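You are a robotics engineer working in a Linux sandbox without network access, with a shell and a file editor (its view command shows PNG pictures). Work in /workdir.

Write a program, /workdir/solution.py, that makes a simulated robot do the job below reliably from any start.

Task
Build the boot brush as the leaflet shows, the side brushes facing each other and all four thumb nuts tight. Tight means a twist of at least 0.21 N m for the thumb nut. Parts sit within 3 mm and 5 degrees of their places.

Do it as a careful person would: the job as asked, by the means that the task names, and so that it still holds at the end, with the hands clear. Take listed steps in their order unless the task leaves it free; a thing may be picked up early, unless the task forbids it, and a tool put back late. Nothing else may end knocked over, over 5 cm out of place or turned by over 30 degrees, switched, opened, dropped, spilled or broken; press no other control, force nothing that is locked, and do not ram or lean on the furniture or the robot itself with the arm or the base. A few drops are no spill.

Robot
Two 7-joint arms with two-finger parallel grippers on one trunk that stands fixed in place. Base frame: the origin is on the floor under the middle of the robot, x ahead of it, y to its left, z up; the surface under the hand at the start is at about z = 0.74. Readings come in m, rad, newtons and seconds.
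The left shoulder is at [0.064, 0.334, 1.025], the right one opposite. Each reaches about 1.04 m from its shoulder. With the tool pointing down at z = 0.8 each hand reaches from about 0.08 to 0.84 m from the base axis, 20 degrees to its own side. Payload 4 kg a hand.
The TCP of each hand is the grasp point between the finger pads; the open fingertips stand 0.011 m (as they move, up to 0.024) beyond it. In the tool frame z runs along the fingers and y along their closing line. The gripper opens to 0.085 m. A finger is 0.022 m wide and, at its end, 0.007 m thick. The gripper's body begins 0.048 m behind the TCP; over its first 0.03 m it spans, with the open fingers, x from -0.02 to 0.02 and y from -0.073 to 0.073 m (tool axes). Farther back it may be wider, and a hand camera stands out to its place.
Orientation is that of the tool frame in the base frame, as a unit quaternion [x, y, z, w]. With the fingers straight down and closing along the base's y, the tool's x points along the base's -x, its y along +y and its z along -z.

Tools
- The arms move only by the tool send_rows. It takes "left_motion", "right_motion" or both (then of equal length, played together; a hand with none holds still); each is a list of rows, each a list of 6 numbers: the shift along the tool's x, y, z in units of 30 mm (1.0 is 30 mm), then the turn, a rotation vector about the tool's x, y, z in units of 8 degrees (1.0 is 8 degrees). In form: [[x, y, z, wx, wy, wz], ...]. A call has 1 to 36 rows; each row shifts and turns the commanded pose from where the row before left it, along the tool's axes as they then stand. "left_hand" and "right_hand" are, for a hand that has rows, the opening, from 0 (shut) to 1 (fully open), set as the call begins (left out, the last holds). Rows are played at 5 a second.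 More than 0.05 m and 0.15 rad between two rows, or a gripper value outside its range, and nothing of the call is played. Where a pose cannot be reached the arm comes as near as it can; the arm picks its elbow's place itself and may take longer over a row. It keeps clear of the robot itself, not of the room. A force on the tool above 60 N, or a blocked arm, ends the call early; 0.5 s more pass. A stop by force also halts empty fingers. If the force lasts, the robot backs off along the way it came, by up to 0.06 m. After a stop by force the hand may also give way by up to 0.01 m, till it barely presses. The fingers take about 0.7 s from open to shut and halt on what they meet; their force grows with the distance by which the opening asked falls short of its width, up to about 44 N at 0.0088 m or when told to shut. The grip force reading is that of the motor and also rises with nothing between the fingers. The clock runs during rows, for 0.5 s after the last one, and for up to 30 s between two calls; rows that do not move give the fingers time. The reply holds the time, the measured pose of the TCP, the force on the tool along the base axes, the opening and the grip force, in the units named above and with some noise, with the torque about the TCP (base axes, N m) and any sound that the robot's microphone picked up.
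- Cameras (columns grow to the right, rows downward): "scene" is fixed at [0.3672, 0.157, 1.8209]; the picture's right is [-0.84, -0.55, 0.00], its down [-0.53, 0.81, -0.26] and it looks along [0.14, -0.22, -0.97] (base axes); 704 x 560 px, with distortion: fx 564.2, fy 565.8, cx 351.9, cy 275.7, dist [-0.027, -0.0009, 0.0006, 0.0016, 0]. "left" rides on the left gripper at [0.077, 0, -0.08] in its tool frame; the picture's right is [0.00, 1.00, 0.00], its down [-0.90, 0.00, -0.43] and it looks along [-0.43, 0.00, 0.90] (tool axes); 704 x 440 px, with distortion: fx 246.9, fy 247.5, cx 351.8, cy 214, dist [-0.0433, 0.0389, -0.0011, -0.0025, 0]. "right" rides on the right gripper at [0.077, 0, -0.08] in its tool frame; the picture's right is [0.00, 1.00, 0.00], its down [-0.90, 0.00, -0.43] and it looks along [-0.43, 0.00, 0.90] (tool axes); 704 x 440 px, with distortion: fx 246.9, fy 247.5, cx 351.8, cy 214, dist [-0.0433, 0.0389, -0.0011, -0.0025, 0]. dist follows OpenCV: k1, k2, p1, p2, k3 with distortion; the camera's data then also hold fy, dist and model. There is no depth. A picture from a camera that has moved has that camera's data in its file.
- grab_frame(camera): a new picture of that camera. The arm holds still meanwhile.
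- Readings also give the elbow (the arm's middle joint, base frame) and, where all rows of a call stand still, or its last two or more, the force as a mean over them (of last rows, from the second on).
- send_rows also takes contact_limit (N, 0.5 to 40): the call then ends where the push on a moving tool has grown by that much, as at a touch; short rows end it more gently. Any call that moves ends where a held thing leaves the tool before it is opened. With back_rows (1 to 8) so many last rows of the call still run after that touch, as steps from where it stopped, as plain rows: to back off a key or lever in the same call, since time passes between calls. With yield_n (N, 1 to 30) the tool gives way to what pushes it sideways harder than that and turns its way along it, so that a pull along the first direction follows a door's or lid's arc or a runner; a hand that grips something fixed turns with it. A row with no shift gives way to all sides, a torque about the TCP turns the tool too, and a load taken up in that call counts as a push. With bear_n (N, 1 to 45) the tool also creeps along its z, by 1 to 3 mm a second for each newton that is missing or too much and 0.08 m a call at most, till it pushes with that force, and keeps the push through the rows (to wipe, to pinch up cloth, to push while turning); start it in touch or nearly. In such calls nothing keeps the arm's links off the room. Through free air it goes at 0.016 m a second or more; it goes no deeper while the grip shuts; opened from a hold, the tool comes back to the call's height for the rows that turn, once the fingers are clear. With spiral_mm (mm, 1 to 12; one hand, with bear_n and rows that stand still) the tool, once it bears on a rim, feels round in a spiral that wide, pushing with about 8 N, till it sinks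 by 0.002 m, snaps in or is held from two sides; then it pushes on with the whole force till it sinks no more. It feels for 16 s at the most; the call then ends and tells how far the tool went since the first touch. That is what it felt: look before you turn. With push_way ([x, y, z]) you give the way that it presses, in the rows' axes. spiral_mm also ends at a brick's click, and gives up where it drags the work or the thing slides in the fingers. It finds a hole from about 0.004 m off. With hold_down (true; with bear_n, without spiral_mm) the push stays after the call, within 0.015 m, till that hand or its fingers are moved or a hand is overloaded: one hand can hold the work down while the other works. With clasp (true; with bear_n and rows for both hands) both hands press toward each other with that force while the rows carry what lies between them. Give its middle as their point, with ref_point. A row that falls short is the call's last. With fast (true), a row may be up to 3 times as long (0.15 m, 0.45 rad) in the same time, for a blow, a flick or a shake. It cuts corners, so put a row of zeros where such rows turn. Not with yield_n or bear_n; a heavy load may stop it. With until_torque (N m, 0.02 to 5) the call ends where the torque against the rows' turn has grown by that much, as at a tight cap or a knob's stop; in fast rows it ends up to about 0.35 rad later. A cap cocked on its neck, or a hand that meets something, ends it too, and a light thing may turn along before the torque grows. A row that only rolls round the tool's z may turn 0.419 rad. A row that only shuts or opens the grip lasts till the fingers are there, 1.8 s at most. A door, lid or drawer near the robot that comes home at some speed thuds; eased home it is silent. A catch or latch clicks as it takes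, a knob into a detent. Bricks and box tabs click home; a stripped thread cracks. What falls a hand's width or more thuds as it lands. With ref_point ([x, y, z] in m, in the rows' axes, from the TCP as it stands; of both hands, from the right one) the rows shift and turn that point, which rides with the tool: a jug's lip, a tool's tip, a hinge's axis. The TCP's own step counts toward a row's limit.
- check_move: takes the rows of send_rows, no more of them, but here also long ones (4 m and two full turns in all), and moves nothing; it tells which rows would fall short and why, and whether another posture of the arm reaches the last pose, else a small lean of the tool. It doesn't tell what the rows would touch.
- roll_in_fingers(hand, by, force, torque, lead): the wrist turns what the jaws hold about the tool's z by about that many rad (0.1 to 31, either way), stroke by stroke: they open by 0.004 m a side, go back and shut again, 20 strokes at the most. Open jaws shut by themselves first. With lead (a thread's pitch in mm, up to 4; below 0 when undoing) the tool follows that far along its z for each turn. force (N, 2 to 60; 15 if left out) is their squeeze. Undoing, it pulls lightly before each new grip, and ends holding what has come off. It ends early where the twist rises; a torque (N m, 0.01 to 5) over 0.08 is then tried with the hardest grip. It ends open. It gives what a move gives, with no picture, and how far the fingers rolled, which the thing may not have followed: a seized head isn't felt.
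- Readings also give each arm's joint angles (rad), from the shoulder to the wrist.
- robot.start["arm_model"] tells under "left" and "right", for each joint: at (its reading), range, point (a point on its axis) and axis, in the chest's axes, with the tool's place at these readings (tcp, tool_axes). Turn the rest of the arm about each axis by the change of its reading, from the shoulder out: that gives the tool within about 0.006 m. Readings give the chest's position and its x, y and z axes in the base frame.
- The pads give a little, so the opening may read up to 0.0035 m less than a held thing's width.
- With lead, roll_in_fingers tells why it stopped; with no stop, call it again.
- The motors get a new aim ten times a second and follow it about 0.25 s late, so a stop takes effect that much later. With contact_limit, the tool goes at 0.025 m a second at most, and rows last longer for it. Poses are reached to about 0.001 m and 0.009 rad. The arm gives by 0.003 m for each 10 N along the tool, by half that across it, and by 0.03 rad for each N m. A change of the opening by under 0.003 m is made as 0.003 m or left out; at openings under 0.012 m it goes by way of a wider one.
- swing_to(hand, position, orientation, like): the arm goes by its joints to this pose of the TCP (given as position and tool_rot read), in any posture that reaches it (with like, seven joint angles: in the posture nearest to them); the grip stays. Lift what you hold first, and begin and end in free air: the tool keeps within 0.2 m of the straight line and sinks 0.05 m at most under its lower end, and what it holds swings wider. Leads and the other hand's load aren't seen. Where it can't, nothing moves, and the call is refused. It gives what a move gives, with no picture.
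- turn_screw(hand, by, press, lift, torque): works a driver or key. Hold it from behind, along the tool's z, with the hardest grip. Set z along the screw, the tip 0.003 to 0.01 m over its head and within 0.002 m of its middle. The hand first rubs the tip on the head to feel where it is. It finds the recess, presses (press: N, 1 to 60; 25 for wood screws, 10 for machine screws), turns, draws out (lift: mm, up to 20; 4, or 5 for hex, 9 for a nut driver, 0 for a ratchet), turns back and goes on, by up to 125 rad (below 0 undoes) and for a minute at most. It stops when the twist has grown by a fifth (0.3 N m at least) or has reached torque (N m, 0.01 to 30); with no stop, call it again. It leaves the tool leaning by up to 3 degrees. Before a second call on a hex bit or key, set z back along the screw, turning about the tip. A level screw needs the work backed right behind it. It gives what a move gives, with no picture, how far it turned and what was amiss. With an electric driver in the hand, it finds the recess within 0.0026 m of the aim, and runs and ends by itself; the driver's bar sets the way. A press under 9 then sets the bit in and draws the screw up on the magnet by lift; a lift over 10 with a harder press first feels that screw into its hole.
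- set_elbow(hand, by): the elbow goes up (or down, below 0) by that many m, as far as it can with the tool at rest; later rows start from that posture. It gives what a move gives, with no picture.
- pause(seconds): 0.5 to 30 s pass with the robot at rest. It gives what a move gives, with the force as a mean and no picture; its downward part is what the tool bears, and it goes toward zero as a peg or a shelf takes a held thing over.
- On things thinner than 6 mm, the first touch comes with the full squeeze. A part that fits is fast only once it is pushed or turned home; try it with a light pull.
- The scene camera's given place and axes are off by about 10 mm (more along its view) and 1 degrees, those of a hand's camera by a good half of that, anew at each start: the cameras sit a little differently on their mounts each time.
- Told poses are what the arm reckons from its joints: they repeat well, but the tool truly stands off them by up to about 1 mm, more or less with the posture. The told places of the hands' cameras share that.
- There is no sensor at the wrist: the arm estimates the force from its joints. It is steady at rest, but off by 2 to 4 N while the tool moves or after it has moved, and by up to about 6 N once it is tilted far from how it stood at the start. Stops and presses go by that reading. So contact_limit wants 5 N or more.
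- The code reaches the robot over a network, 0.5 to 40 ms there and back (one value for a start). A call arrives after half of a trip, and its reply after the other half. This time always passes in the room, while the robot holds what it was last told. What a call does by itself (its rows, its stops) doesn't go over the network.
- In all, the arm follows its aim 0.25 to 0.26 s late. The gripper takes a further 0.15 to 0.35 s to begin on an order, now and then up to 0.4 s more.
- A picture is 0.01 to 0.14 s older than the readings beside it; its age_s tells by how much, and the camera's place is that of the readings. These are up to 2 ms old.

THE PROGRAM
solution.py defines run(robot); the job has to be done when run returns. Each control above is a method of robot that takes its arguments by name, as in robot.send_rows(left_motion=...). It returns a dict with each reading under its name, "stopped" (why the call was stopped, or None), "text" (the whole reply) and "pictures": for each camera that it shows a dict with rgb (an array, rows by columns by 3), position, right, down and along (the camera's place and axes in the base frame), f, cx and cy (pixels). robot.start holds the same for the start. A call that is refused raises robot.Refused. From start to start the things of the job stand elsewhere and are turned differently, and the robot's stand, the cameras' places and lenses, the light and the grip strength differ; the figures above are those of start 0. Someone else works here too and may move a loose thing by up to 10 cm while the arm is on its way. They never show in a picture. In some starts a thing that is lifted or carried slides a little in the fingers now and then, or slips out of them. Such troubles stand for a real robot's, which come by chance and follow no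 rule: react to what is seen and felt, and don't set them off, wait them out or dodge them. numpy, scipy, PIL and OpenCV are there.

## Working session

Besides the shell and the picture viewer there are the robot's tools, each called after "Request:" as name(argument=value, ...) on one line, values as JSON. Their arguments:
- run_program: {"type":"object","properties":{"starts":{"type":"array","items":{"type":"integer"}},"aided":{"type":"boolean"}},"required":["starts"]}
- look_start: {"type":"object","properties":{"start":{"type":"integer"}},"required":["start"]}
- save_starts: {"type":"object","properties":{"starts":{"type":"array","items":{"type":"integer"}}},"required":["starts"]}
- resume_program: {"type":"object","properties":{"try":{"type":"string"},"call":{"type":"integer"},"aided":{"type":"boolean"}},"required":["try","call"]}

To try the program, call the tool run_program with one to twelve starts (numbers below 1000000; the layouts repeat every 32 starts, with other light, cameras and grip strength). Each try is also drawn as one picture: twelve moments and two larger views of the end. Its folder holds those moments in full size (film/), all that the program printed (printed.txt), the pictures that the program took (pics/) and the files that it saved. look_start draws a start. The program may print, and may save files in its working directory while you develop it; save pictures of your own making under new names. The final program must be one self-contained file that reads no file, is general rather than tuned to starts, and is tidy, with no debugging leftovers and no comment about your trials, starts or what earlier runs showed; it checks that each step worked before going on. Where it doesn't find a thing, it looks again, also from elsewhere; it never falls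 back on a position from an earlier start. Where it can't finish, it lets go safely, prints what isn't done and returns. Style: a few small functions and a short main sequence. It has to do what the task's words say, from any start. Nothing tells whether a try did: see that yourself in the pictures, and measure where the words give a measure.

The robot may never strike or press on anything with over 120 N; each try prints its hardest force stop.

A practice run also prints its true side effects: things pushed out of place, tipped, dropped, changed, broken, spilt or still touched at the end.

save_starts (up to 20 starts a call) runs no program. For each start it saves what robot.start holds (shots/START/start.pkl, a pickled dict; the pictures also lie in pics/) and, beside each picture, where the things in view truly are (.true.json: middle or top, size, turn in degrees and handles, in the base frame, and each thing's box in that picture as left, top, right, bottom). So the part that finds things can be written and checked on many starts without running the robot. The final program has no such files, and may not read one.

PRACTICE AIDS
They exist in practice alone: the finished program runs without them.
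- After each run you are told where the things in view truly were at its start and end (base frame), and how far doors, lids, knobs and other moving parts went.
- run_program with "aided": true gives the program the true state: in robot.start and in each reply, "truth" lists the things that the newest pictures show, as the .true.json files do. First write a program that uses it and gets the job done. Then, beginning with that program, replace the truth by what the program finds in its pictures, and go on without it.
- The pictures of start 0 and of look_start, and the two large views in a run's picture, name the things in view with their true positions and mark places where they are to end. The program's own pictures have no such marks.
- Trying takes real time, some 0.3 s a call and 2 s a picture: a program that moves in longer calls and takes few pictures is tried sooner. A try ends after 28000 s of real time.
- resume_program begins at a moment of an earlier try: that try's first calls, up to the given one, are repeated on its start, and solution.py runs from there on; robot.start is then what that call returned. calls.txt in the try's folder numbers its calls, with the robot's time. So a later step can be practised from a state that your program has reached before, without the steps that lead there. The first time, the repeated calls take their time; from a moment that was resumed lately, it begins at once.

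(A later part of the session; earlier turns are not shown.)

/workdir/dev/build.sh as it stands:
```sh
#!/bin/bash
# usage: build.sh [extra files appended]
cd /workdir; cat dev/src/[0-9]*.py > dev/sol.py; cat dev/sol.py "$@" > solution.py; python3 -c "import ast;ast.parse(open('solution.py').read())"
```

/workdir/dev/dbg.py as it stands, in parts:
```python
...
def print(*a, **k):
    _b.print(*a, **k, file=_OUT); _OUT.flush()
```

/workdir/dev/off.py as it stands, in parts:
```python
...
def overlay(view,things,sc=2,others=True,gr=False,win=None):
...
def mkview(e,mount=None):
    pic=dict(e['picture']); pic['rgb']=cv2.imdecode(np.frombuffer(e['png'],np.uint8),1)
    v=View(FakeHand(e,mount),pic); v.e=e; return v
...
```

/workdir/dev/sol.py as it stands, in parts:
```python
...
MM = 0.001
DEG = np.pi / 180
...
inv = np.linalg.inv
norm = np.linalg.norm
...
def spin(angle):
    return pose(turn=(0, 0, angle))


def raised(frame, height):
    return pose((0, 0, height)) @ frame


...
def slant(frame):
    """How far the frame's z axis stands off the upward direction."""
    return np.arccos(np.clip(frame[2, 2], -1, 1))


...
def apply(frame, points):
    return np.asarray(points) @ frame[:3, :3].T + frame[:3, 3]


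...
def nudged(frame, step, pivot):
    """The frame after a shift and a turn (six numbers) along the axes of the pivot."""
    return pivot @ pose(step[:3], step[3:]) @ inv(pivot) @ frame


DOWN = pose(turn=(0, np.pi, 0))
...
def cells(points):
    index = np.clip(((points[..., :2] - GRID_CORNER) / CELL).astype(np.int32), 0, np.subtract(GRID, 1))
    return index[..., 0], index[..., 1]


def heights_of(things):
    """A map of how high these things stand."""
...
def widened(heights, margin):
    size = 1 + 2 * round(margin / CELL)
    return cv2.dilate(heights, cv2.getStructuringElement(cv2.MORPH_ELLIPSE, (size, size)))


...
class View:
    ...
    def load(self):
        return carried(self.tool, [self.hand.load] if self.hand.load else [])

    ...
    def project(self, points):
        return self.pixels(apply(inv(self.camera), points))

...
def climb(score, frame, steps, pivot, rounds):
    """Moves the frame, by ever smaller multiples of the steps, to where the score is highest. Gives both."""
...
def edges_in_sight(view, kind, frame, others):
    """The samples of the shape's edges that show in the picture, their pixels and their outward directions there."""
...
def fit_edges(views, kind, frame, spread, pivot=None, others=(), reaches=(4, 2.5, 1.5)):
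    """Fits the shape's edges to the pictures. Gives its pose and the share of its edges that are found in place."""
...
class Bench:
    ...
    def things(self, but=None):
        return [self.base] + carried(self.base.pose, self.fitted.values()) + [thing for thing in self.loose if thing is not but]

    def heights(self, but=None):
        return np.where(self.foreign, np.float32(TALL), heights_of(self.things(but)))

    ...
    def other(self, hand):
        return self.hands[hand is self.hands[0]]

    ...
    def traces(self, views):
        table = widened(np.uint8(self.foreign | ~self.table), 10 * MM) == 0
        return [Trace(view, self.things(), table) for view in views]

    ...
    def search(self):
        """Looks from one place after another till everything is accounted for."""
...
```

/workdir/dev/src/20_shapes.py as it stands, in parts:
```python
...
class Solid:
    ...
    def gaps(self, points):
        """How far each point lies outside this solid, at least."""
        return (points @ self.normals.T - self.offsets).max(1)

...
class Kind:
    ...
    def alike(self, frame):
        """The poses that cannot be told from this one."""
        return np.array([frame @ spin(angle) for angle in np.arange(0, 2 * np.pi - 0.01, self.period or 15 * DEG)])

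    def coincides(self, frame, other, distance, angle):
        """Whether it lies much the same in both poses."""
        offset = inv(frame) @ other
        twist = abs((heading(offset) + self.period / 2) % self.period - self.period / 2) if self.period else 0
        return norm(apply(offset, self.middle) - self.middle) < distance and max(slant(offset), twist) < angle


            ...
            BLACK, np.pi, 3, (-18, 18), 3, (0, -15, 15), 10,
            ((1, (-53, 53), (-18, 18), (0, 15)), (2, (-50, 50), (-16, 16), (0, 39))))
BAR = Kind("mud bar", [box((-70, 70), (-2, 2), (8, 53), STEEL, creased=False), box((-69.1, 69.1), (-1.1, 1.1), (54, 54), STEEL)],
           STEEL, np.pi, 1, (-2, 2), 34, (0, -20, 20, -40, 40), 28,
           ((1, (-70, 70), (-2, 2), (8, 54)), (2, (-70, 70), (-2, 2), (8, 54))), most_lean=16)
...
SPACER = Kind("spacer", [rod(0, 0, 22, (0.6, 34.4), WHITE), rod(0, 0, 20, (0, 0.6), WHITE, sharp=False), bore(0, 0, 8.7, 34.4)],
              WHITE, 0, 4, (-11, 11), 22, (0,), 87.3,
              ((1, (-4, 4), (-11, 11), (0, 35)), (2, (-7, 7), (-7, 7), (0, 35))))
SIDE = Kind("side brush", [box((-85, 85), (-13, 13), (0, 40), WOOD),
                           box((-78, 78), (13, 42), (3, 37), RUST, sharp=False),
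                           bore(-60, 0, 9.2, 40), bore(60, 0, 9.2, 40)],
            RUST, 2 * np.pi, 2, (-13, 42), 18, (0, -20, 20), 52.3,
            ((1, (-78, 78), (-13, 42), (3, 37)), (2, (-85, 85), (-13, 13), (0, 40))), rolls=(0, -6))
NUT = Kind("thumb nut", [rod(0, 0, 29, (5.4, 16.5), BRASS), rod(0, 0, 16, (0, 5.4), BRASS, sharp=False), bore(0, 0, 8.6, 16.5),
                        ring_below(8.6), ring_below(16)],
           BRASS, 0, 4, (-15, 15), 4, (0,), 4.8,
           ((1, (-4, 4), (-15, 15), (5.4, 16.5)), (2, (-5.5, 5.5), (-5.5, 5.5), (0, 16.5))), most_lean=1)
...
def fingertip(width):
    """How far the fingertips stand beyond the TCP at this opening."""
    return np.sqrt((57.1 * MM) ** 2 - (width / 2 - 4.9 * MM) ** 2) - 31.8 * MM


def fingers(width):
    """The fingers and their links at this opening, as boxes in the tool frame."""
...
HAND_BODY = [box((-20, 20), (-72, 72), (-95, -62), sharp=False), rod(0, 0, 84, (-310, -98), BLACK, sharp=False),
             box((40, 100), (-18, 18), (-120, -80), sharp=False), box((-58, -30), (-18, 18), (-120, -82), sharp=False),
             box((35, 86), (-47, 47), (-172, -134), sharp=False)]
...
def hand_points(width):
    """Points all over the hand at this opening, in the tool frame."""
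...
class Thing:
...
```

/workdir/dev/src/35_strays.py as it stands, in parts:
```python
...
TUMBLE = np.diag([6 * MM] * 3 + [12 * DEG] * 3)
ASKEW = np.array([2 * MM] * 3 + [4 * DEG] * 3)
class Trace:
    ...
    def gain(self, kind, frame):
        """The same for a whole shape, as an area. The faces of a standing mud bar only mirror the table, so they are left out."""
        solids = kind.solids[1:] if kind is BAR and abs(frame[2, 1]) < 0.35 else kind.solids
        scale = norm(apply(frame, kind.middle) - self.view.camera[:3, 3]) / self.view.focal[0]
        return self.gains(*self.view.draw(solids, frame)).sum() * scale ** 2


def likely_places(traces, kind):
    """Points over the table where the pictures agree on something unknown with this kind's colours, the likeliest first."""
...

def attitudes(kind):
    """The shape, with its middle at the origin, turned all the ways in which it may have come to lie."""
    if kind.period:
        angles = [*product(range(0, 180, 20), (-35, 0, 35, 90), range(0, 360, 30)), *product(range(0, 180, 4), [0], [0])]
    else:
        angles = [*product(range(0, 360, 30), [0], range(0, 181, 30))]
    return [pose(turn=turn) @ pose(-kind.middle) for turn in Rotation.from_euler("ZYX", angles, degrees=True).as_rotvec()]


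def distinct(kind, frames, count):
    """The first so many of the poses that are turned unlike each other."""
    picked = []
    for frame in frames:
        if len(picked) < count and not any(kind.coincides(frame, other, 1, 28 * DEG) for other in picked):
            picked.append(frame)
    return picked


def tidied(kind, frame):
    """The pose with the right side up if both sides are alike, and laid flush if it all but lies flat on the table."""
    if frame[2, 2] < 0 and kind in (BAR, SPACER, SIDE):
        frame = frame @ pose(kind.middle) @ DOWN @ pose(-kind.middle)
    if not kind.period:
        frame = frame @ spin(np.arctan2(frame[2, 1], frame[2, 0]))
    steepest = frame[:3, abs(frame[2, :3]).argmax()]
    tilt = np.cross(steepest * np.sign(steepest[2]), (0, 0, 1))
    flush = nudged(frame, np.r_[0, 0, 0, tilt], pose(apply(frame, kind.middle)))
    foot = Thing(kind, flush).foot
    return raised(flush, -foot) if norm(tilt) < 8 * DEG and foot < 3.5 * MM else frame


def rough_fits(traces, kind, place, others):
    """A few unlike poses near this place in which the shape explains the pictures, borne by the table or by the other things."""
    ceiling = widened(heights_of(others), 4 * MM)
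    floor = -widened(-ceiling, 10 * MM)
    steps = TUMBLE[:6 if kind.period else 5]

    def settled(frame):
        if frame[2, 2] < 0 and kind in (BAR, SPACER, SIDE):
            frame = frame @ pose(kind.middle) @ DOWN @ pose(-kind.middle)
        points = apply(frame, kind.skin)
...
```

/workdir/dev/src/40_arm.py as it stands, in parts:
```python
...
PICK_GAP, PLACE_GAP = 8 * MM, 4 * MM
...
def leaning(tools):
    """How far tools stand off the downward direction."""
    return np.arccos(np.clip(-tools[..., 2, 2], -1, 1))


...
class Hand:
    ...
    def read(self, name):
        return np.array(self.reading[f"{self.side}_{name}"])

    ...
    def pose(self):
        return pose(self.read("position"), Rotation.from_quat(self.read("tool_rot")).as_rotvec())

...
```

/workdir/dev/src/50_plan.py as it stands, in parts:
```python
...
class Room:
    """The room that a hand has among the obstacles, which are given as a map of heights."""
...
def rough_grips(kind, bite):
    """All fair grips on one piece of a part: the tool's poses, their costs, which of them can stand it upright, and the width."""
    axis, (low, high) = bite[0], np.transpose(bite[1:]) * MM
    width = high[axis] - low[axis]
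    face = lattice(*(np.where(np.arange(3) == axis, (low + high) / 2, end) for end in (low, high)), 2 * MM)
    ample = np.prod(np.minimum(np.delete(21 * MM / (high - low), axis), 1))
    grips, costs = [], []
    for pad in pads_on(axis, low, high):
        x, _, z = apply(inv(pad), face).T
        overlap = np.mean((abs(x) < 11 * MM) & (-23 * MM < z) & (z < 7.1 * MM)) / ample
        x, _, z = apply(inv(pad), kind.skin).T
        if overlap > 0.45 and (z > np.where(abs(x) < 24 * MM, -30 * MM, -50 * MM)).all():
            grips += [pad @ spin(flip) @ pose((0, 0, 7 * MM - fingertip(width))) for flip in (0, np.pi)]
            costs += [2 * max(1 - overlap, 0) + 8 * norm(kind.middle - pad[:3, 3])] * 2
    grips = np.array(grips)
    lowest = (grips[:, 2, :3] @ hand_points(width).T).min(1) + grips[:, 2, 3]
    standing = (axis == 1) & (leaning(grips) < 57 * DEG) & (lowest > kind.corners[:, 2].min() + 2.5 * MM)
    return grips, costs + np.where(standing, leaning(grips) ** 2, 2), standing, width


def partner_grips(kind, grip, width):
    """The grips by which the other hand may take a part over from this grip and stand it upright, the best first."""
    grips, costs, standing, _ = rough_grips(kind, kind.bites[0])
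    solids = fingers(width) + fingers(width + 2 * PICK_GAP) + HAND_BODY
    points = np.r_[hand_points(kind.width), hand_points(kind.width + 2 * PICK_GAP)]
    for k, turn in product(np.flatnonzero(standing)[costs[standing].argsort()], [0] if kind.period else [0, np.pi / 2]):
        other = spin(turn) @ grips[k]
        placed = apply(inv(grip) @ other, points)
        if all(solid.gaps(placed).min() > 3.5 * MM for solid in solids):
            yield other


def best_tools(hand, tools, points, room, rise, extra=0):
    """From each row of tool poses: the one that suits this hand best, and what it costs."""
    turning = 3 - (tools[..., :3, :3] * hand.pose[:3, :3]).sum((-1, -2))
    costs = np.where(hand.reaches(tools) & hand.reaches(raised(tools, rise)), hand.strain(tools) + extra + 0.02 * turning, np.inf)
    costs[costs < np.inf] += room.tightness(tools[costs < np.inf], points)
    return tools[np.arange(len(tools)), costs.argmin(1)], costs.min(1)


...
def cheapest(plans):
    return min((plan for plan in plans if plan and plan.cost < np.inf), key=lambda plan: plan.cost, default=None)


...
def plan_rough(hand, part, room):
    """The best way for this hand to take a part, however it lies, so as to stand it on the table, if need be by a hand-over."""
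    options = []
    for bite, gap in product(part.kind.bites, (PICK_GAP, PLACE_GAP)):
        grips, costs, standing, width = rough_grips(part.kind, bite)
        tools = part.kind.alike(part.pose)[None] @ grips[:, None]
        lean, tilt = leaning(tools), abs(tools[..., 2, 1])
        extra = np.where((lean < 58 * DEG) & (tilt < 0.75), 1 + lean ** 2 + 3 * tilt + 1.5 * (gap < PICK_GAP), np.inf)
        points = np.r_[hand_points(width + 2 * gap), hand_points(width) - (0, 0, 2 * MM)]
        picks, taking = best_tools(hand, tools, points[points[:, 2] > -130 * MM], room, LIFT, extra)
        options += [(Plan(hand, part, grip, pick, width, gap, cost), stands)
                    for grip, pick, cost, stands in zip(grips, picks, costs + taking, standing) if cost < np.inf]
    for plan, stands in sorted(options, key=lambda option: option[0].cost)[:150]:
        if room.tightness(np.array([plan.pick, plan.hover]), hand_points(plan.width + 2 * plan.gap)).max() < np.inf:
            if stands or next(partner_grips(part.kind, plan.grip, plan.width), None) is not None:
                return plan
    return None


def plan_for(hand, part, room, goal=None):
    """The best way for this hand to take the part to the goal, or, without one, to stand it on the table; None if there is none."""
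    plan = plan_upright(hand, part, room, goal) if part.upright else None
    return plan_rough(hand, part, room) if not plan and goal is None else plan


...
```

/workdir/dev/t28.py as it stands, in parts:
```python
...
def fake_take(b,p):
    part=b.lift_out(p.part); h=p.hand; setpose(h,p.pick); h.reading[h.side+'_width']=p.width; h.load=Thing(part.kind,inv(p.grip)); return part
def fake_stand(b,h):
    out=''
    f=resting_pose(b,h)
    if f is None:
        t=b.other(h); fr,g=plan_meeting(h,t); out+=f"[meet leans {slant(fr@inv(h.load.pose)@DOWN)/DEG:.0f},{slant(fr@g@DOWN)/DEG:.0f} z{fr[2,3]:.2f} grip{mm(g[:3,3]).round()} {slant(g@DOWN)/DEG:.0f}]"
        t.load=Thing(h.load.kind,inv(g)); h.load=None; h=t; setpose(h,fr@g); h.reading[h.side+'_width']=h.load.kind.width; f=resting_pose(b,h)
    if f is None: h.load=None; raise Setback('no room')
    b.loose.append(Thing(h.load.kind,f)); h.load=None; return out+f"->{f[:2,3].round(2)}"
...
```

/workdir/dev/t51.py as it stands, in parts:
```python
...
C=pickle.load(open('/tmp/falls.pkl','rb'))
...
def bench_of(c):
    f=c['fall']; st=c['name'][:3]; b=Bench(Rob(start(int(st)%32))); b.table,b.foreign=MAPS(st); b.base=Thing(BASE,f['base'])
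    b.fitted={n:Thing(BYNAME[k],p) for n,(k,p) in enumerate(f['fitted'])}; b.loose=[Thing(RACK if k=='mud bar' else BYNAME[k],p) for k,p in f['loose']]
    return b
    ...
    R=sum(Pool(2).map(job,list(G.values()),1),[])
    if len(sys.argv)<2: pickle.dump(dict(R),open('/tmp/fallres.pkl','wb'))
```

View /tmp/a.png

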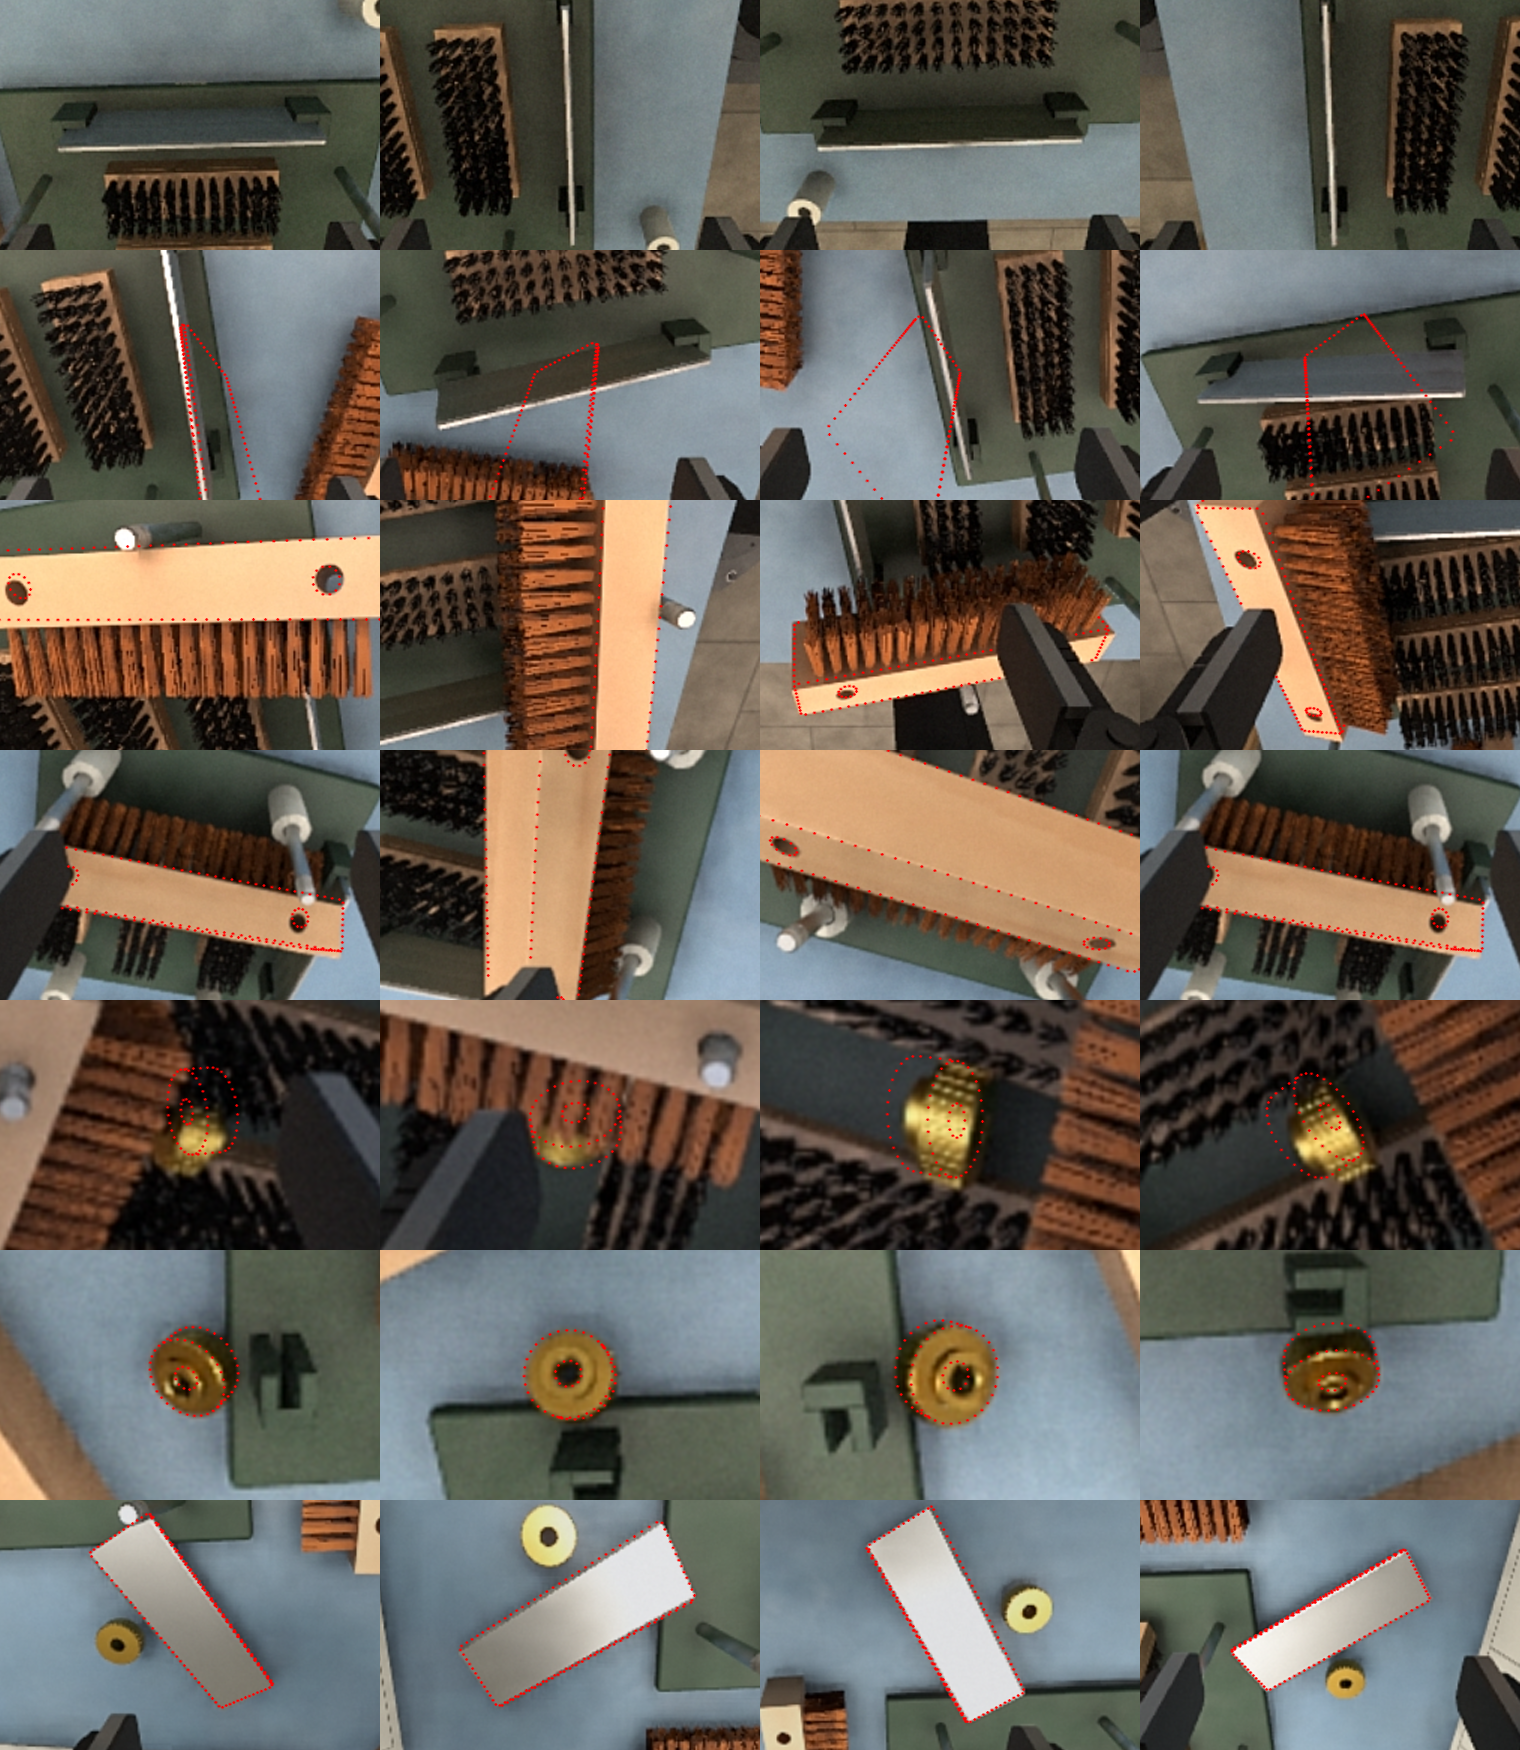

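```bash
cd /workdir; python3 - <<'EOF'
def sub(path, old, new, count=1):
    s=open(path).read()
    assert s.count(old)>=1, (path, old)
    open(path,'w').write(s.replace(old,new) if count==0 else s.replace(old,new,count))
p='dev/src/35_strays.py'
t=open(p).read()
a=t.index("def attitudes("); 
t=t[:a]+'''def attitudes(kind):
    """The shape, with what shows of it at the origin, turned all the ways in which it may have come to lie."""
    def turned(middle, *angles):
        return [pose(turn=turn) @ pose(-middle) for turn in Rotation.from_euler("ZYX", list(product(*angles)), degrees=True).as_rotvec()]

    if not kind.period:
        return turned(kind.middle, range(0, 360, 30), [0], range(0, 181, 30))
    standing = turned(kind.corners[-4:].mean(0), range(0, 180, 3), range(-24, 25, 8), [0]) if kind is BAR else []
    return standing + turned(kind.middle, range(0, 180, 20), (-35, 0, 35, 90), range(0, 360, 30))


def distinct(kind, frames, count):
    """The first so many of the poses that are turned unlike each other."""
    picked = []
    for frame in frames:
        if len(picked) < count and not any(kind.coincides(frame, other, 1, 28 * DEG) for other in picked):
            picked.append(frame)
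    return picked


def turned_over(kind, frame):
    """The pose with the shape's other side up, and its first solid in the same place."""
    middle = kind.solids[0].corners.mean(0)
    return frame @ pose(middle) @ DOWN @ pose(-middle)


def right_side_up(kind, frame):
    return turned_over(kind, frame) if frame[2, 2] < 0 and kind in (BAR, SPACER, SIDE) else frame


def tidied(kind, frame):
    """The pose, laid flush if it all but lies flat on the table; a round shape is turned to have its y level."""
    frame = right_side_up(kind, frame)
    if not kind.period:
        frame = frame @ spin(np.arctan2(frame[2, 1], frame[2, 0]))
    steepest = frame[:3, abs(frame[2, :3]).argmax()]
    tilt = np.cross(steepest * np.sign(steepest[2]), (0, 0, 1))
    flush = nudged(frame, np.r_[0, 0, 0, tilt], pose(apply(frame, kind.middle)))
    foot = Thing(kind, flush).foot
    return raised(flush, -foot) if norm(tilt) < 8 * DEG and foot < 3.5 * MM else frame


def rough_fits(traces, kind, place, others):
    """A few unlike poses near this place in which the shape explains the pictures, borne by the table or by the other things."""
    ceiling = widened(heights_of(others), 4 * MM)
    floor = -widened(-ceiling, 18 * MM)
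    steps = TUMBLE[:6 if kind.period else 5]

    def settled(frame):
        points = apply(frame, kind.skin)
        lift = np.clip(0, *((heights[cells(points)] - points[:, 2]).max() for heights in (floor, ceiling)))
        return right_side_up(kind, raised(frame, lift))

    def score(frame):
        frame = settled(frame)
        return sum(trace.gain(kind, frame) for trace in traces)

    frames = [settled(pose(place) @ frame) for frame in attitudes(kind)]
    for count, scale, rounds in ((10, 1, 2), (4, 0.5, 3)):
        frames = [settled(climb(score, frame, scale * steps, frame @ pose(kind.middle), rounds)[0])
                  for frame in distinct(kind, sorted(frames, key=score, reverse=True), count)]
    return frames


def fine_fits(traces, kind, frames, others):
    """The poses after edge fits, each with the share of its edges that are found, their number less half the rest, and its gain."""
    views, spread = [trace.view for trace in traces], ASKEW * (1, 1, 1, 1, 1, kind.period > 0)
    for frame, reach in product(frames, (3, 7)):
        frame, edges = fit_edges(views, kind, frame, spread, frame @ pose(kind.middle), others, (reach, reach, 3, 2, 1.5))
        count = sum(len(edges_in_sight(view, kind, frame, others)[0]) for view in views)
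        yield frame, edges, count * (1.5 * edges - 0.5), sum(trace.gain(kind, frame) for trace in traces)


def locate(traces, kind, hints, others):
    """The pose of a part that may lie anyhow, or None. The hints are poses that are worth trying as well."""
    fits, places = list(fine_fits(traces, kind, hints, others)), likely_places(traces, kind)
    for _ in range(3):
        for place in islice(places, 1):
            fits += fine_fits(traces, kind, rough_fits(traces, kind, place, others), others)
        if kind is NUT:
            fits += fine_fits(traces, kind, [turned_over(kind, max(fits, key=lambda fit: fit[2])[0])], others)
        frames, edges, support, gains = map(np.array, zip(*fits))
        fair = (edges > 0.5) & (gains > max(0.5 * gains.max(), 0))
        if fair.any():
            return tidied(kind, frames[np.where(fair, 0.5 * support / support[fair].max() + edges + gains / gains.max(), 0).argmax()])
    return None
'''
open(p,'w').write(t)
EOF
bash dev/build.sh; cd dev; export OMP_NUM_THREADS=1 OPENBLAS_NUM_THREADS=1;  time python3 t51.py | sort > /tmp/o51.txt; python3 - <<'EOF'
import re
n=0
for l in open('/tmp/o51.txt'):
    m=re.search(r'err \[(.*?)\] tilt (\d+) s(\d+)',l)
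    if m:
        e=max(abs(float(x)) for x in m[1].split()); t=int(m[2]); s=int(m[3])
        if 'thumb' not in l and 'sole' not in l: t=min(t,180-t); s=min(s,180-s)
        if e<1.3 and abs(t-s)<4: n+=1; continue
    print(l.strip())
print(n,'good')
EOF
```

```text
225_62 thumb  7 foot27 err None tilt None s91 t3
225_71 spacer 3 foot0 err None tilt None s90 t1
225_76 side b 4 foot-0 err None tilt None s88 t5
225_82 thumb  4 foot0 err None tilt None s180 t2
225_88 spacer NONE []
227_53 thumb  6 foot0 err None tilt None s180 t3
227_61 spacer 3 foot0 err None tilt None s90 t1
227_81 thumb nut NONE []
230_61 side b 3 foot32 err [-1.3 -0.4 -0.1] tilt 129 s51 t4
230_87 thumb nut NONE []
230_94 thumb  4 foot97 err None tilt None s1 t3
231_35 mud ba 7 foot14 err [-0.1 -0.2 -1.4] tilt 36 s34 t7
232_103 thumb nut NONE [([1.011, 0.088, 0.015], 90), ([0.545, 0.007, 0.801], 0), ([0.594, 0.168, 0.748], 0), ([1.035, 0.124, 0.015], 90)]
239_69 thumb  4 foot21 err [ 2.7 -2.  -0.5] tilt 91 s102 t3
245_74 side brush NONE [([0.726, 0.044, 0.76], 6), ([0.582, -0.194, 0.779], 85)]
246_37 mud ba 6 foot-3 err [-0.6  0.6  3. ] tilt 93 s84 t6
246_63 thumb  7 foot-0 err [-0.3  0.   1.1] tilt 146 s151 t4
246_77 side b 6 foot0 err [ 0.4 -0.3  0. ] tilt 6 s0 t8
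249_43 side b 7 foot0 err [-0.6 -0.2  0. ] tilt 6 s0 t8
249_83 thumb nut NONE [([0.601, -0.371, 0.755], 90), ([0.141, 0.087, 0.054], 0)]
251_50 spacer 4 foot0 err None tilt None s0 t2
251_56 side b 3 foot0 err None tilt None s90 t4
251_61 thumb  7 foot96 err None tilt None s2 t4
251_70 spacer 4 foot53 err None tilt None s0 t2
251_84 thumb  4 foot0 err [ 0.7 -1.4 -0.2] tilt 0 s0 t2
251_90 thumb  6 foot0 err None tilt None s180 t3
48 good
real	2m38.784s
user	5m0.188s
sys	0m2.285s
```

```bash
cd /workdir/dev; export OMP_NUM_THREADS=1 OPENBLAS_NUM_THREADS=1; cat > t52.py <<'EOF'
from t51 import *
R=pickle.load(open('/tmp/fallres.pkl','rb'))
rows=[]
for nm in sys.argv[1:]:
    c=[c for c in C if c['name']==nm][0]; b=bench_of(c); kind=BYNAME[c['fall']['kind']]
    b.loose+=[Thing(BYNAME[d['fall']['kind']],R[d['name']]) for d in C[:C.index(c)] if d['name'][:3]==nm[:3] and d['name'] in R]
    views=[mkview(e) for e in c['es']]; tr=b.traces(views)
    m=apply(R[nm],kind.middle) if nm in R else c['fall']['pose'][:3,3]
    print(nm,m,[(t['centre'],t['tilt']) for t in c['strays'] if t['name'][:4]==kind.name[:4]])
    for place in islice(likely_places(tr,kind),1):
        fr=rough_fits(tr,kind,place,b.things())+([turned_over(kind,R[nm])] if kind is NUT else [])
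        print('   place',place,' | '.join(f"z{apply(f,kind.middle)[2]*1000:.0f} s{slant(f)/DEG:.0f} e{e:.2f} n{n:.0f} g{g*1e6/len(views):.0f}" for f,e,n,g in fine_fits(tr,kind,fr,b.things())))
    rows.append(np.hstack([overlay(v,[Thing(kind,R[nm])] if nm in R else [],sc=(2 if nm in R else .7) if kind.period else 4,win=(v.project([m])[0],(190,150))) for v in (views*2)[:4]]))
cv2.imwrite('/tmp/a.png',np.vstack(rows)[...,::-1])
EOF
python3 t52.py 251_90 245_74 246_37 225_82
```

```text
251_90 [ 0.5007 -0.2163  0.7483] []
   place [ 0.5009 -0.216   0.7544] z748 s179 e0.81 n419 g1435 | z748 s179 e0.81 n422 g1434 | z743 s1 e0.79 n274 g1475 | z743 s1 e0.79 n271 g1475 | z743 s1 e0.79 n276 g1474 | z743 s1 e0.80 n278 g1474
245_74 [0.7511 0.0488 0.9492] [([0.726, 0.044, 0.76], 6), ([0.582, -0.194, 0.779], 85)]
246_37 [0.6846 0.0474 0.747 ] [([0.684, 0.048, 0.75], 93)]
   place [0.6847 0.0518 0.7625] z748 s83 e0.71 n501 g12075 | z748 s83 e0.70 n492 g12080 | z751 s99 e0.75 n456 g11545 | z751 s99 e0.75 n458 g11560 | z747 s84 e0.72 n504 g12105 | z748 s83 e0.70 n494 g12108
225_82 [ 0.4927 -0.3127  0.7483] []
   place [ 0.4928 -0.3146  0.755 ] z748 s179 e0.84 n294 g1630 | z748 s179 e0.84 n296 g1629 | z743 s1 e0.78 n176 g1692 | z743 s1 e0.79 n179 g1693 | z743 s1 e0.79 n179 g1693 | z743 s1 e0.78 n176 g1694Traceback (most recent call last):
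  File "/workdir/dev/t52.py", line 14, in <module>
    cv2.imwrite('/tmp/a.png',np.vstack(rows)[...,::-1])
                             ~~~~~~~~~^^^^^^
    return _nx.concatenate(arrs, 0, dtype=dtype, casting=casting)
           ~~~~~~~~~~~~~~~^^^^^^^^^^^^^^^^^^^^^^^^^^^^^^^^^^^^^^^
ValueError: all the input array dimensions except for the concatenation axis must match exactly, but along dimension 1, the array at index 0 has size 1520 and the array at index 1 has size 760
```

```bash
cd /workdir; python3 - <<'EOF'
def sub(path, old, new, count=1):
    s=open(path).read()
    assert s.count(old)>=1, (path, old)
    open(path,'w').write(s.replace(old,new) if count==0 else s.replace(old,new,count))
p='dev/src/35_strays.py'
sub(p,"        fair = (edges > 0.5) & (gains > max(0.5 * gains.max(), 0))\n","        fair = (edges > 0.5) & (gains > max(0.5 * gains.max(), 0)) & [Thing(kind, frame).foot > -2.5 * MM for frame in frames]\n")
sub('dev/src/50_plan.py',"(z < 7.1 * MM)","(z < 5 * MM)")
EOF
bash dev/build.sh; cd dev; export OMP_NUM_THREADS=1 OPENBLAS_NUM_THREADS=1;  cat > t53.py <<'EOF'
from t51 import *
R=pickle.load(open('/tmp/fallres.pkl','rb'))
def one(c):
    nm=c['name']; b=bench_of(c); kind=BYNAME[c['fall']['kind']]; th=Thing(kind,R[nm]); b.loose.append(th); t0=time.time()
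    b.fitted={n:t for n,t in b.fitted.items()}
    o=f"{nm} {kind.name[:6]} at {th.middle[:2].round(2)} foot{th.foot*1000:.0f} s{slant(th.pose)/DEG:.0f}: "
    if th.upright: return None
    room=Room(b.heights(but=th)); p=cheapest(plan_for(h,th,room) for h in b.hands)
    if not p: return o+'NO PLAN'
    o+=f"{p.hand.side[0]} w{p.width*1000:.0f} gap{p.gap*1000:.0f} lean{leaning(p.pick)/DEG:.0f} tilt{np.degrees(np.arcsin(abs(p.pick[2,1]))):.0f} tip{mm(apply(p.grip,(0,0,fingertip(p.width)))).round()} c{p.cost:.1f} t{time.time()-t0:.0f} "
    fake_take(b,p)
    try: o+=fake_stand(b,p.hand)
    except Setback as e: o+=f'FAIL {e}'
    return o+f" t{time.time()-t0:.0f}"
if __name__=='__main__':
    for r in Pool(2).imap(one,[c for c in C if c['name'] in R]):
        if r: print(r,flush=True)
EOF
time python3 t53.py
```

```text
212_37 mud ba at [ 0.45 -0.02] foot14 s1: l w4 gap8 lean1 tilt1 tip[ 0.  0. 24.] c1.2 t1 ->[0.46 0.34] t1
225_41 mud ba at [0.56 0.14] foot13 s12: l w4 gap8 lean1 tilt0 tip[ 1.  0. 29.] c1.2 t1 ->[0.52 0.4 ] t1
225_49 spacer at [0.78 0.04] foot0 s90: l w22 gap8 lean23 tilt0 tip[ 6.  0. 16.] c3.3 t7 [meet leans 56,56 z0.91 grip[-0. -1. 48.] 11]->[0.42 0.02] t9
225_53 side b at [0.5  0.08] foot39 s15: r w55 gap8 lean15 tilt13 tip[-27.  14.  13.] c2.0 t0 ->[0.51 0.25] t1
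225_62 thumb  at [0.58 0.15] foot27 s91: l w16 gap8 lean1 tilt1 tip[ 0. -8.  8.] c3.2 t47 [meet leans 45,45 z0.91 grip[-0. -0. 28.] 0]->[ 0.46 -0.16] t48
225_71 spacer at [ 0.52 -0.18] foot0 s90: r w22 gap8 lean45 tilt0 tip[-3.  0. 13.] c2.7 t126 ->[ 0.46 -0.14] t126
225_76 side b at [ 0.67 -0.12] foot-0 s88: r w40 gap8 lean5 tilt2 tip[  0. -10.  20.] c3.3 t0 [meet leans 45,45 z0.90 grip[54. 14. 34.] 0]->[ 0.53 -0.21] t0
225_82 thumb  at [ 0.49 -0.31] foot0 s180: r w30 gap8 lean0 tilt0 tip[ 0.  0. 15.] c3.6 t4 [meet leans 90,90 z0.96 grip[-0. -0. 28.] 0]->[ 0.46 -0.16] t4
227_33 mud ba at [0.65 0.07] foot40 s23: l w4 gap8 lean28 tilt22 tip[-23.   0.  24.] c2.7 t0 ->[0.5  0.24] t0
227_40 spacer at [ 0.55 -0.17] foot14 s0: r w22 gap8 lean11 tilt0 tip[-3.  0. 10.] c1.2 t9 ->[0.44 0.02] t9
227_46 side b at [ 0.61 -0.13] foot13 s90: r w40 gap8 lean0 tilt0 tip[ 0.  1. 20.] c4.1 t0 [meet leans 47,47 z0.92 grip[54. 14. 34.] 0]->[0.52 0.29] t1
227_53 thumb  at [ 0.55 -0.43] foot0 s180: r w30 gap8 lean0 tilt0 tip[ 0.  0. 15.] c3.7 t4 [meet leans 90,90 z0.96 grip[-0. -0. 28.] 0]->[0.44 0.  ] t5
227_61 spacer at [ 0.51 -0.24] foot0 s90: l w22 gap8 lean11 tilt0 tip[ 7.  0. 14.] c3.5 t163 [meet leans 51,51 z0.91 grip[-0. -1. 48.] 11]->[0.44 0.  ] t164
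230_61 side b at [ 0.57 -0.23] foot32 s51: l w40 gap8 lean39 tilt39 tip[ 0.  1. 20.] c6.4 t1 [meet leans 45,45 z0.92 grip[54. 14. 34.] 0]->[0.47 0.13] t1
230_72 side b at [0.64 0.02] foot0 s90: r w40 gap8 lean0 tilt0 tip[  0. -10.  20.] c3.2 t0 [meet leans 47,47 z0.90 grip[54. 14. 34.] 0]->[0.49 0.13] t1
230_81 thumb  at [ 0.63 -0.18] foot41 s121: r w30 gap8 lean3 tilt0 tip[ 3.  0. 11.] c3.8 t6 [meet leans 63,63 z0.92 grip[-0. -0. 28.] 0]->[0.4 0. ] t7
230_94 thumb  at [ 0.68 -0.09] foot97 s1: r w30 gap8 lean1 tilt0 tip[0. 0. 4.] c1.4 t5 ->[0.4 0. ] t5
231_35 mud ba at [ 0.48 -0.08] foot14 s34: r w4 gap8 lean35 tilt34 tip[50.  0. 38.] c4.7 t0 ->[0.46 0.22] t0
231_44 spacer at [ 0.5 -0.2] foot14 s0: r w22 gap8 lean23 tilt0 tip[-3.  0. 11.] c2.0 t8 ->[0.4 0. ] t8
231_53 side b at [ 0.56 -0.04] foot53 s90: l w40 gap8 lean0 tilt0 tip[  0. -10.  20.] c3.2 t0 [meet leans 47,47 z0.90 grip[54. 14. 34.] 0]->[0.48 0.15] t1
231_62 thumb  at [ 0.5 -0.2] foot97 s0: r w30 gap8 lean0 tilt0 tip[0. 0. 4.] c1.4 t7 ->[0.42 0.08] t7
231_71 spacer at [ 0.47 -0.2 ] foot14 s0: r w22 gap8 lean12 tilt0 tip[ 1.  0. 10.] c1.3 t9 ->[0.4 0. ] t9
231_80 side b at [ 0.55 -0.09] foot53 s6: l w55 gap8 lean6 tilt6 tip[ 0. 14. 13.] c1.4 t0 ->[0.47 0.16] t0
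231_89 thumb  at [ 0.5  -0.15] foot53 s2: l w30 gap8 lean2 tilt0 tip[0. 0. 4.] c1.4 t8 ->[0.42 0.08] t8
232_73 side b at [ 0.61 -0.05] foot44 s70: r w40 gap8 lean20 tilt20 tip[ 0. 17. 20.] c4.3 t0 [meet leans 45,45 z0.92 grip[54. 14. 34.] 0]->[0.64 0.27] t1
232_94 thumb  at [0.55 0.01] foot53 s1: l w30 gap8 lean1 tilt0 tip[0. 0. 4.] c1.4 t9 ->[0.56 0.2 ] t9
239_69 thumb  at [ 0.58 -0.12] foot21 s102: NO PLAN
239_81 thumb  at [ 0.68 -0.06] foot96 s2: r w30 gap8 lean2 tilt2 tip[-2.  0.  4.] c1.5 t5 ->[0.4 0. ] t6
245_51 spacer at [ 0.6  -0.33] foot0 s90: r w35 gap8 lean4 tilt0 tip[ 5.  9. 18.] c3.2 t85 [meet leans 73,73 z0.91 grip[ 0. 20. 27.] 56]->[0.4  0.12] t86
245_56 side b at [ 0.58 -0.19] foot-1 s85: r w40 gap8 lean6 tilt5 tip[31. 15. 20.] c3.6 t0 [meet leans 48,48 z0.92 grip[-27.  14.  34.] 0]->[0.48 0.31] t1
245_67 spacer at [ 0.64 -0.14] foot14 s0: r w22 gap8 lean11 tilt0 tip[-1.  0. 10.] c1.8 t8 ->[0.38 0.  ] t8
245_77 thumb  at [ 0.5  -0.04] foot53 s1: r w30 gap8 lean1 tilt0 tip[-2.  0.  4.] c1.4 t8 ->[0.38 0.  ] t8
245_86 thumb  at [ 0.67 -0.18] foot0 s90: l w30 gap8 lean27 tilt15 tip[ 2.  0. 17.] c5.6 t45 [meet leans 56,56 z0.92 grip[-0. -0. 33.] 0]->[0.4 0. ] t45
246_28 sole b at [0.51 0.03] foot13 s117: NO PLAN
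246_37 mud ba at [0.68 0.05] foot-3 s84: NO PLAN
246_45 spacer at [0.59 0.04] foot12 s87: l w22 gap8 lean15 tilt0 tip[-7.  0. 14.] c3.4 t47 [meet leans 51,51 z0.91 grip[-0. -1. 48.] 11]->[0.4  0.14] t49
246_54 side b at [0.57 0.12] foot-1 s13: l w55 gap8 lean13 tilt13 tip[ 0. 14. 13.] c1.8 t0 ->[0.49 0.23] t0
246_63 thumb  at [ 0.59 -0.15] foot-0 s151: r w30 gap8 lean7 tilt0 tip[-7.  0. 16.] c3.9 t5 [meet leans 60,60 z0.92 grip[ -0. -10.  28.] 56]->[0.42 0.14] t6
246_72 spacer at [ 0.43 -0.19] foot0 s90: r w22 gap8 lean11 tilt0 tip[-7.  0. 14.] c3.2 t148 [meet leans 51,51 z0.91 grip[-0. -1. 48.] 11]->[0.48 0.14] t149
249_35 spacer at [ 0.35 -0.06] foot0 s90: l w22 gap8 lean45 tilt0 tip[-3.  0. 13.] c2.7 t9 ->[ 0.4  -0.02] t9
249_52 thumb  at [ 0.6  -0.37] foot0 s90: r w16 gap8 lean0 tilt0 tip[ 0. -8.  8.] c3.1 t4 [meet leans 47,47 z0.91 grip[-0. -0. 28.] 0]->[ 0.38 -0.02] t4
249_74 side b at [0.56 0.14] foot13 s1: NO PLAN
249_92 spacer at [ 0.62 -0.05] foot14 s0: r w22 gap8 lean22 tilt0 tip[-3.  0. 11.] c2.0 t9 ->[0.38 0.  ] t9
251_56 side b at [0.63 0.25] foot0 s90: l w40 gap8 lean0 tilt0 tip[ 0. 17. 20.] c3.1 t0 [meet leans 45,45 z0.92 grip[54. 14. 34.] 0]->[0.49 0.29] t1
251_61 thumb  at [ 0.55 -0.05] foot96 s2: l w30 gap8 lean2 tilt0 tip[-2.  0.  4.] c1.4 t9 ->[0.44 0.  ] t9
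251_70 spacer at [0.69 0.09] foot53 s0: l w22 gap8 lean0 tilt0 tip[ 0.  0. 10.] c1.1 t6 ->[0.44 0.  ] t7
251_76 side b at [ 0.65 -0.12] foot-1 s87: r w40 gap8 lean7 tilt3 tip[ 0. 17. 20.] c3.3 t0 [meet leans 47,47 z0.92 grip[54. 14. 34.] 0]->[0.52 0.29] t1
251_90 thumb  at [ 0.5  -0.22] foot0 s180: r w30 gap8 lean0 tilt0 tip[ 0.  0. 15.] c3.6 t7 [meet leans 90,90 z0.96 grip[-0. -0. 28.] 0]->[0.44 0.  ] t7
253_28 sole b at [ 0.59 -0.11] foot13 s21: NO PLAN
253_37 mud ba at [0.67 0.07] foot0 s90: l w46 gap8 lean0 tilt0 tip[ 0. -2. 31.] c4.2 t0 [meet leans 45,45 z0.90 grip[49.  0. 49.] 0]->[0.46 0.14] t1
253_43 spacer at [ 0.47 -0.2 ] foot14 s0: r w22 gap8 lean23 tilt0 tip[-3.  0. 11.] c2.0 t8 ->[0.4  0.06] t8
253_52 side b at [ 0.56 -0.3 ] foot0 s90: r w40 gap8 lean0 tilt0 tip[-29. -10.  20.] c3.4 t0 [meet leans 45,45 z0.90 grip[27. 14. 34.] 0]->[0.49 0.17] t1
253_64 spacer at [ 0.7  -0.18] foot0 s90: r w22 gap8 lean11 tilt0 tip[ 7.  0. 14.] c3.2 t21 [meet leans 51,51 z0.91 grip[-0. -1. 48.] 11]->[0.4  0.06] t22
253_73 side b at [ 0.54 -0.04] foot13 s89: r w40 gap8 lean10 tilt1 tip[ 1. 15. 20.] c3.2 t0 [meet leans 46,46 z0.92 grip[30. 14. 33.] 11]->[0.48 0.15] t1
real	7m32.015s
user	14m23.336s
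sys	0m1.221s
```

```bash
cd /workdir; python3 - <<'EOF'
def sub(path, old, new, count=1):
    s=open(path).read()
    assert s.count(old)>=1, (path, old)
    open(path,'w').write(s.replace(old,new) if count==0 else s.replace(old,new,count))
p='dev/src/50_plan.py'
t=open(p).read()
a=t.index("def partner_grips("); b=t.index("def best_tools(")
t=t[:a]+'''def partner_grips(kind, grip, width):
    """The grips by which the other hand may take a part over from this grip and stand it upright, the best first."""
    def clear(others, points):
        placed = (points @ (inv(grip) @ others)[:, :3, :3].transpose(0, 2, 1) + (inv(grip) @ others)[:, None, :3, 3]).reshape(-1, 3)
        return np.all([solid.gaps(placed).reshape(len(others), -1).min(1) > 3.5 * MM for solid in solids], axis=0)

    solids = fingers(width) + fingers(width + 2 * PICK_GAP) + HAND_BODY
    grips, costs, standing, _ = rough_grips(kind, kind.bites[0])
    others = np.array([spin(turn) @ other for other in grips[standing][costs[standing].argsort()[:300]]
                       for turn in ([0] if kind.period else [0, np.pi / 2])])
    others = others[clear(others, np.concatenate([solid.corners for solid in fingers(kind.width)]))]
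    points = np.r_[hand_points(kind.width), hand_points(kind.width + 2 * PICK_GAP)]
    return (other for other in others[:100] if clear(other[None], points)[0])


'''+t[b:]
t=t.replace("leaning(grips) ** 2, 2)","leaning(grips) ** 2, 3.5)")
t=t.replace("        tools = part.kind.alike(part.pose)[None] @ grips[:, None]\n","        frames = part.kind.alike(part.pose)[:12:2] if bite[0] == 1 else part.pose[None]\n        tools = frames[None] @ grips[:, None]\n")
t=t.replace("[:150]:","[:100]:")
open(p,'w').write(t)
sub('dev/src/20_shapes.py',"(2, (-50, 50), (-16, 16), (0, 39))))","(1, (-50, 50), (-16, 16), (19, 39)), (2, (-50, 50), (-16, 16), (0, 39))))")
EOF
bash dev/build.sh; cd dev; export OMP_NUM_THREADS=1 OPENBLAS_NUM_THREADS=1; sed -i 's/for c in C if c\[.name.\] in R\]/for c in C if c["name"] in R and (len(sys.argv)<2 or c["fall"]["kind"][:2] in sys.argv[1:])]/' t53.py; time python3 t53.py so sp th mu | grep -v " s[012]: " | cut -c1-190
```

```text
225_41 mud ba at [0.56 0.14] foot13 s12: l w4 gap8 lean1 tilt0 tip[-1.  0. 29.] c1.2 t0 ->[0.52 0.4 ] t1
225_49 spacer at [0.78 0.04] foot0 s90: NO PLAN
225_62 thumb  at [0.58 0.15] foot27 s91: l w30 gap8 lean35 tilt0 tip[-8.  0. 15.] c3.8 t1 ->[ 0.46 -0.2 ] t1
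225_71 spacer at [ 0.52 -0.18] foot0 s90: r w22 gap8 lean45 tilt0 tip[-3.  0. 13.] c2.7 t7 ->[ 0.46 -0.14] t7
225_82 thumb  at [ 0.49 -0.31] foot0 s180: r w30 gap8 lean0 tilt0 tip[ 0.  0. 15.] c5.1 t1 [meet leans 90,90 z0.96 grip[-0. -0. 28.] 0]->[ 0.46 -0.16] t2
227_33 mud ba at [0.65 0.07] foot40 s23: l w4 gap8 lean28 tilt22 tip[-23.   0.  24.] c2.7 t0 ->[0.5  0.24] t0
227_53 thumb  at [ 0.55 -0.43] foot0 s180: r w30 gap8 lean0 tilt0 tip[ 0.  0. 15.] c5.2 t1 [meet leans 90,90 z0.96 grip[-0. -0. 28.] 0]->[0.44 0.  ] t1
227_61 spacer at [ 0.51 -0.24] foot0 s90: NO PLAN
230_81 thumb  at [ 0.63 -0.18] foot41 s121: r w30 gap8 lean3 tilt0 tip[-3.  0. 11.] c5.3 t1 [meet leans 62,62 z0.92 grip[-0. -0. 28.] 0]->[0.4 0. ] t2
231_35 mud ba at [ 0.48 -0.08] foot14 s34: r w4 gap8 lean35 tilt34 tip[-50.   0.  38.] c4.7 t0 ->[0.46 0.22] t0
239_69 thumb  at [ 0.58 -0.12] foot21 s102: NO PLAN
245_51 spacer at [ 0.6  -0.33] foot0 s90: r w22 gap8 lean34 tilt0 tip[-1.  0. 15.] c3.4 t1 ->[0.4  0.18] t1
245_86 thumb  at [ 0.67 -0.18] foot0 s90: NO PLAN
246_28 sole b at [0.51 0.03] foot13 s117: NO PLAN
246_37 mud ba at [0.68 0.05] foot-3 s84: NO PLAN
246_45 spacer at [0.59 0.04] foot12 s87: NO PLAN
246_63 thumb  at [ 0.59 -0.15] foot-0 s151: r w30 gap8 lean7 tilt0 tip[-7.  0. 16.] c5.4 t1 [meet leans 60,60 z0.92 grip[ -0. -10.  28.] 56]->[0.42 0.14] t2
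246_72 spacer at [ 0.43 -0.19] foot0 s90: NO PLAN
249_35 spacer at [ 0.35 -0.06] foot0 s90: l w22 gap8 lean45 tilt0 tip[-3.  0. 13.] c2.7 t1 ->[ 0.4  -0.02] t1
249_52 thumb  at [ 0.6  -0.37] foot0 s90: r w30 gap8 lean34 tilt0 tip[-8.  0. 15.] c3.2 t1 ->[ 0.44 -0.14] t1
251_90 thumb  at [ 0.5  -0.22] foot0 s180: r w30 gap8 lean0 tilt0 tip[ 0.  0. 15.] c5.1 t2 [meet leans 90,90 z0.96 grip[-0. -0. 28.] 0]->[0.44 0.  ] t2
253_28 sole b at [ 0.59 -0.11] foot13 s21: l w32 gap8 lean21 tilt21 tip[53.  0. 15.] c4.4 t0 ->[0.44 0.14] t0
253_37 mud ba at [0.67 0.07] foot0 s90: l w46 gap8 lean0 tilt0 tip[ 0.  2. 31.] c5.7 t0 [meet leans 45,45 z0.90 grip[49.  0. 49.] 0]->[0.46 0.14] t1
253_64 spacer at [ 0.7  -0.18] foot0 s90: NO PLAN
real	0m59.683s
user	1m49.896s
sys	0m0.759s
```

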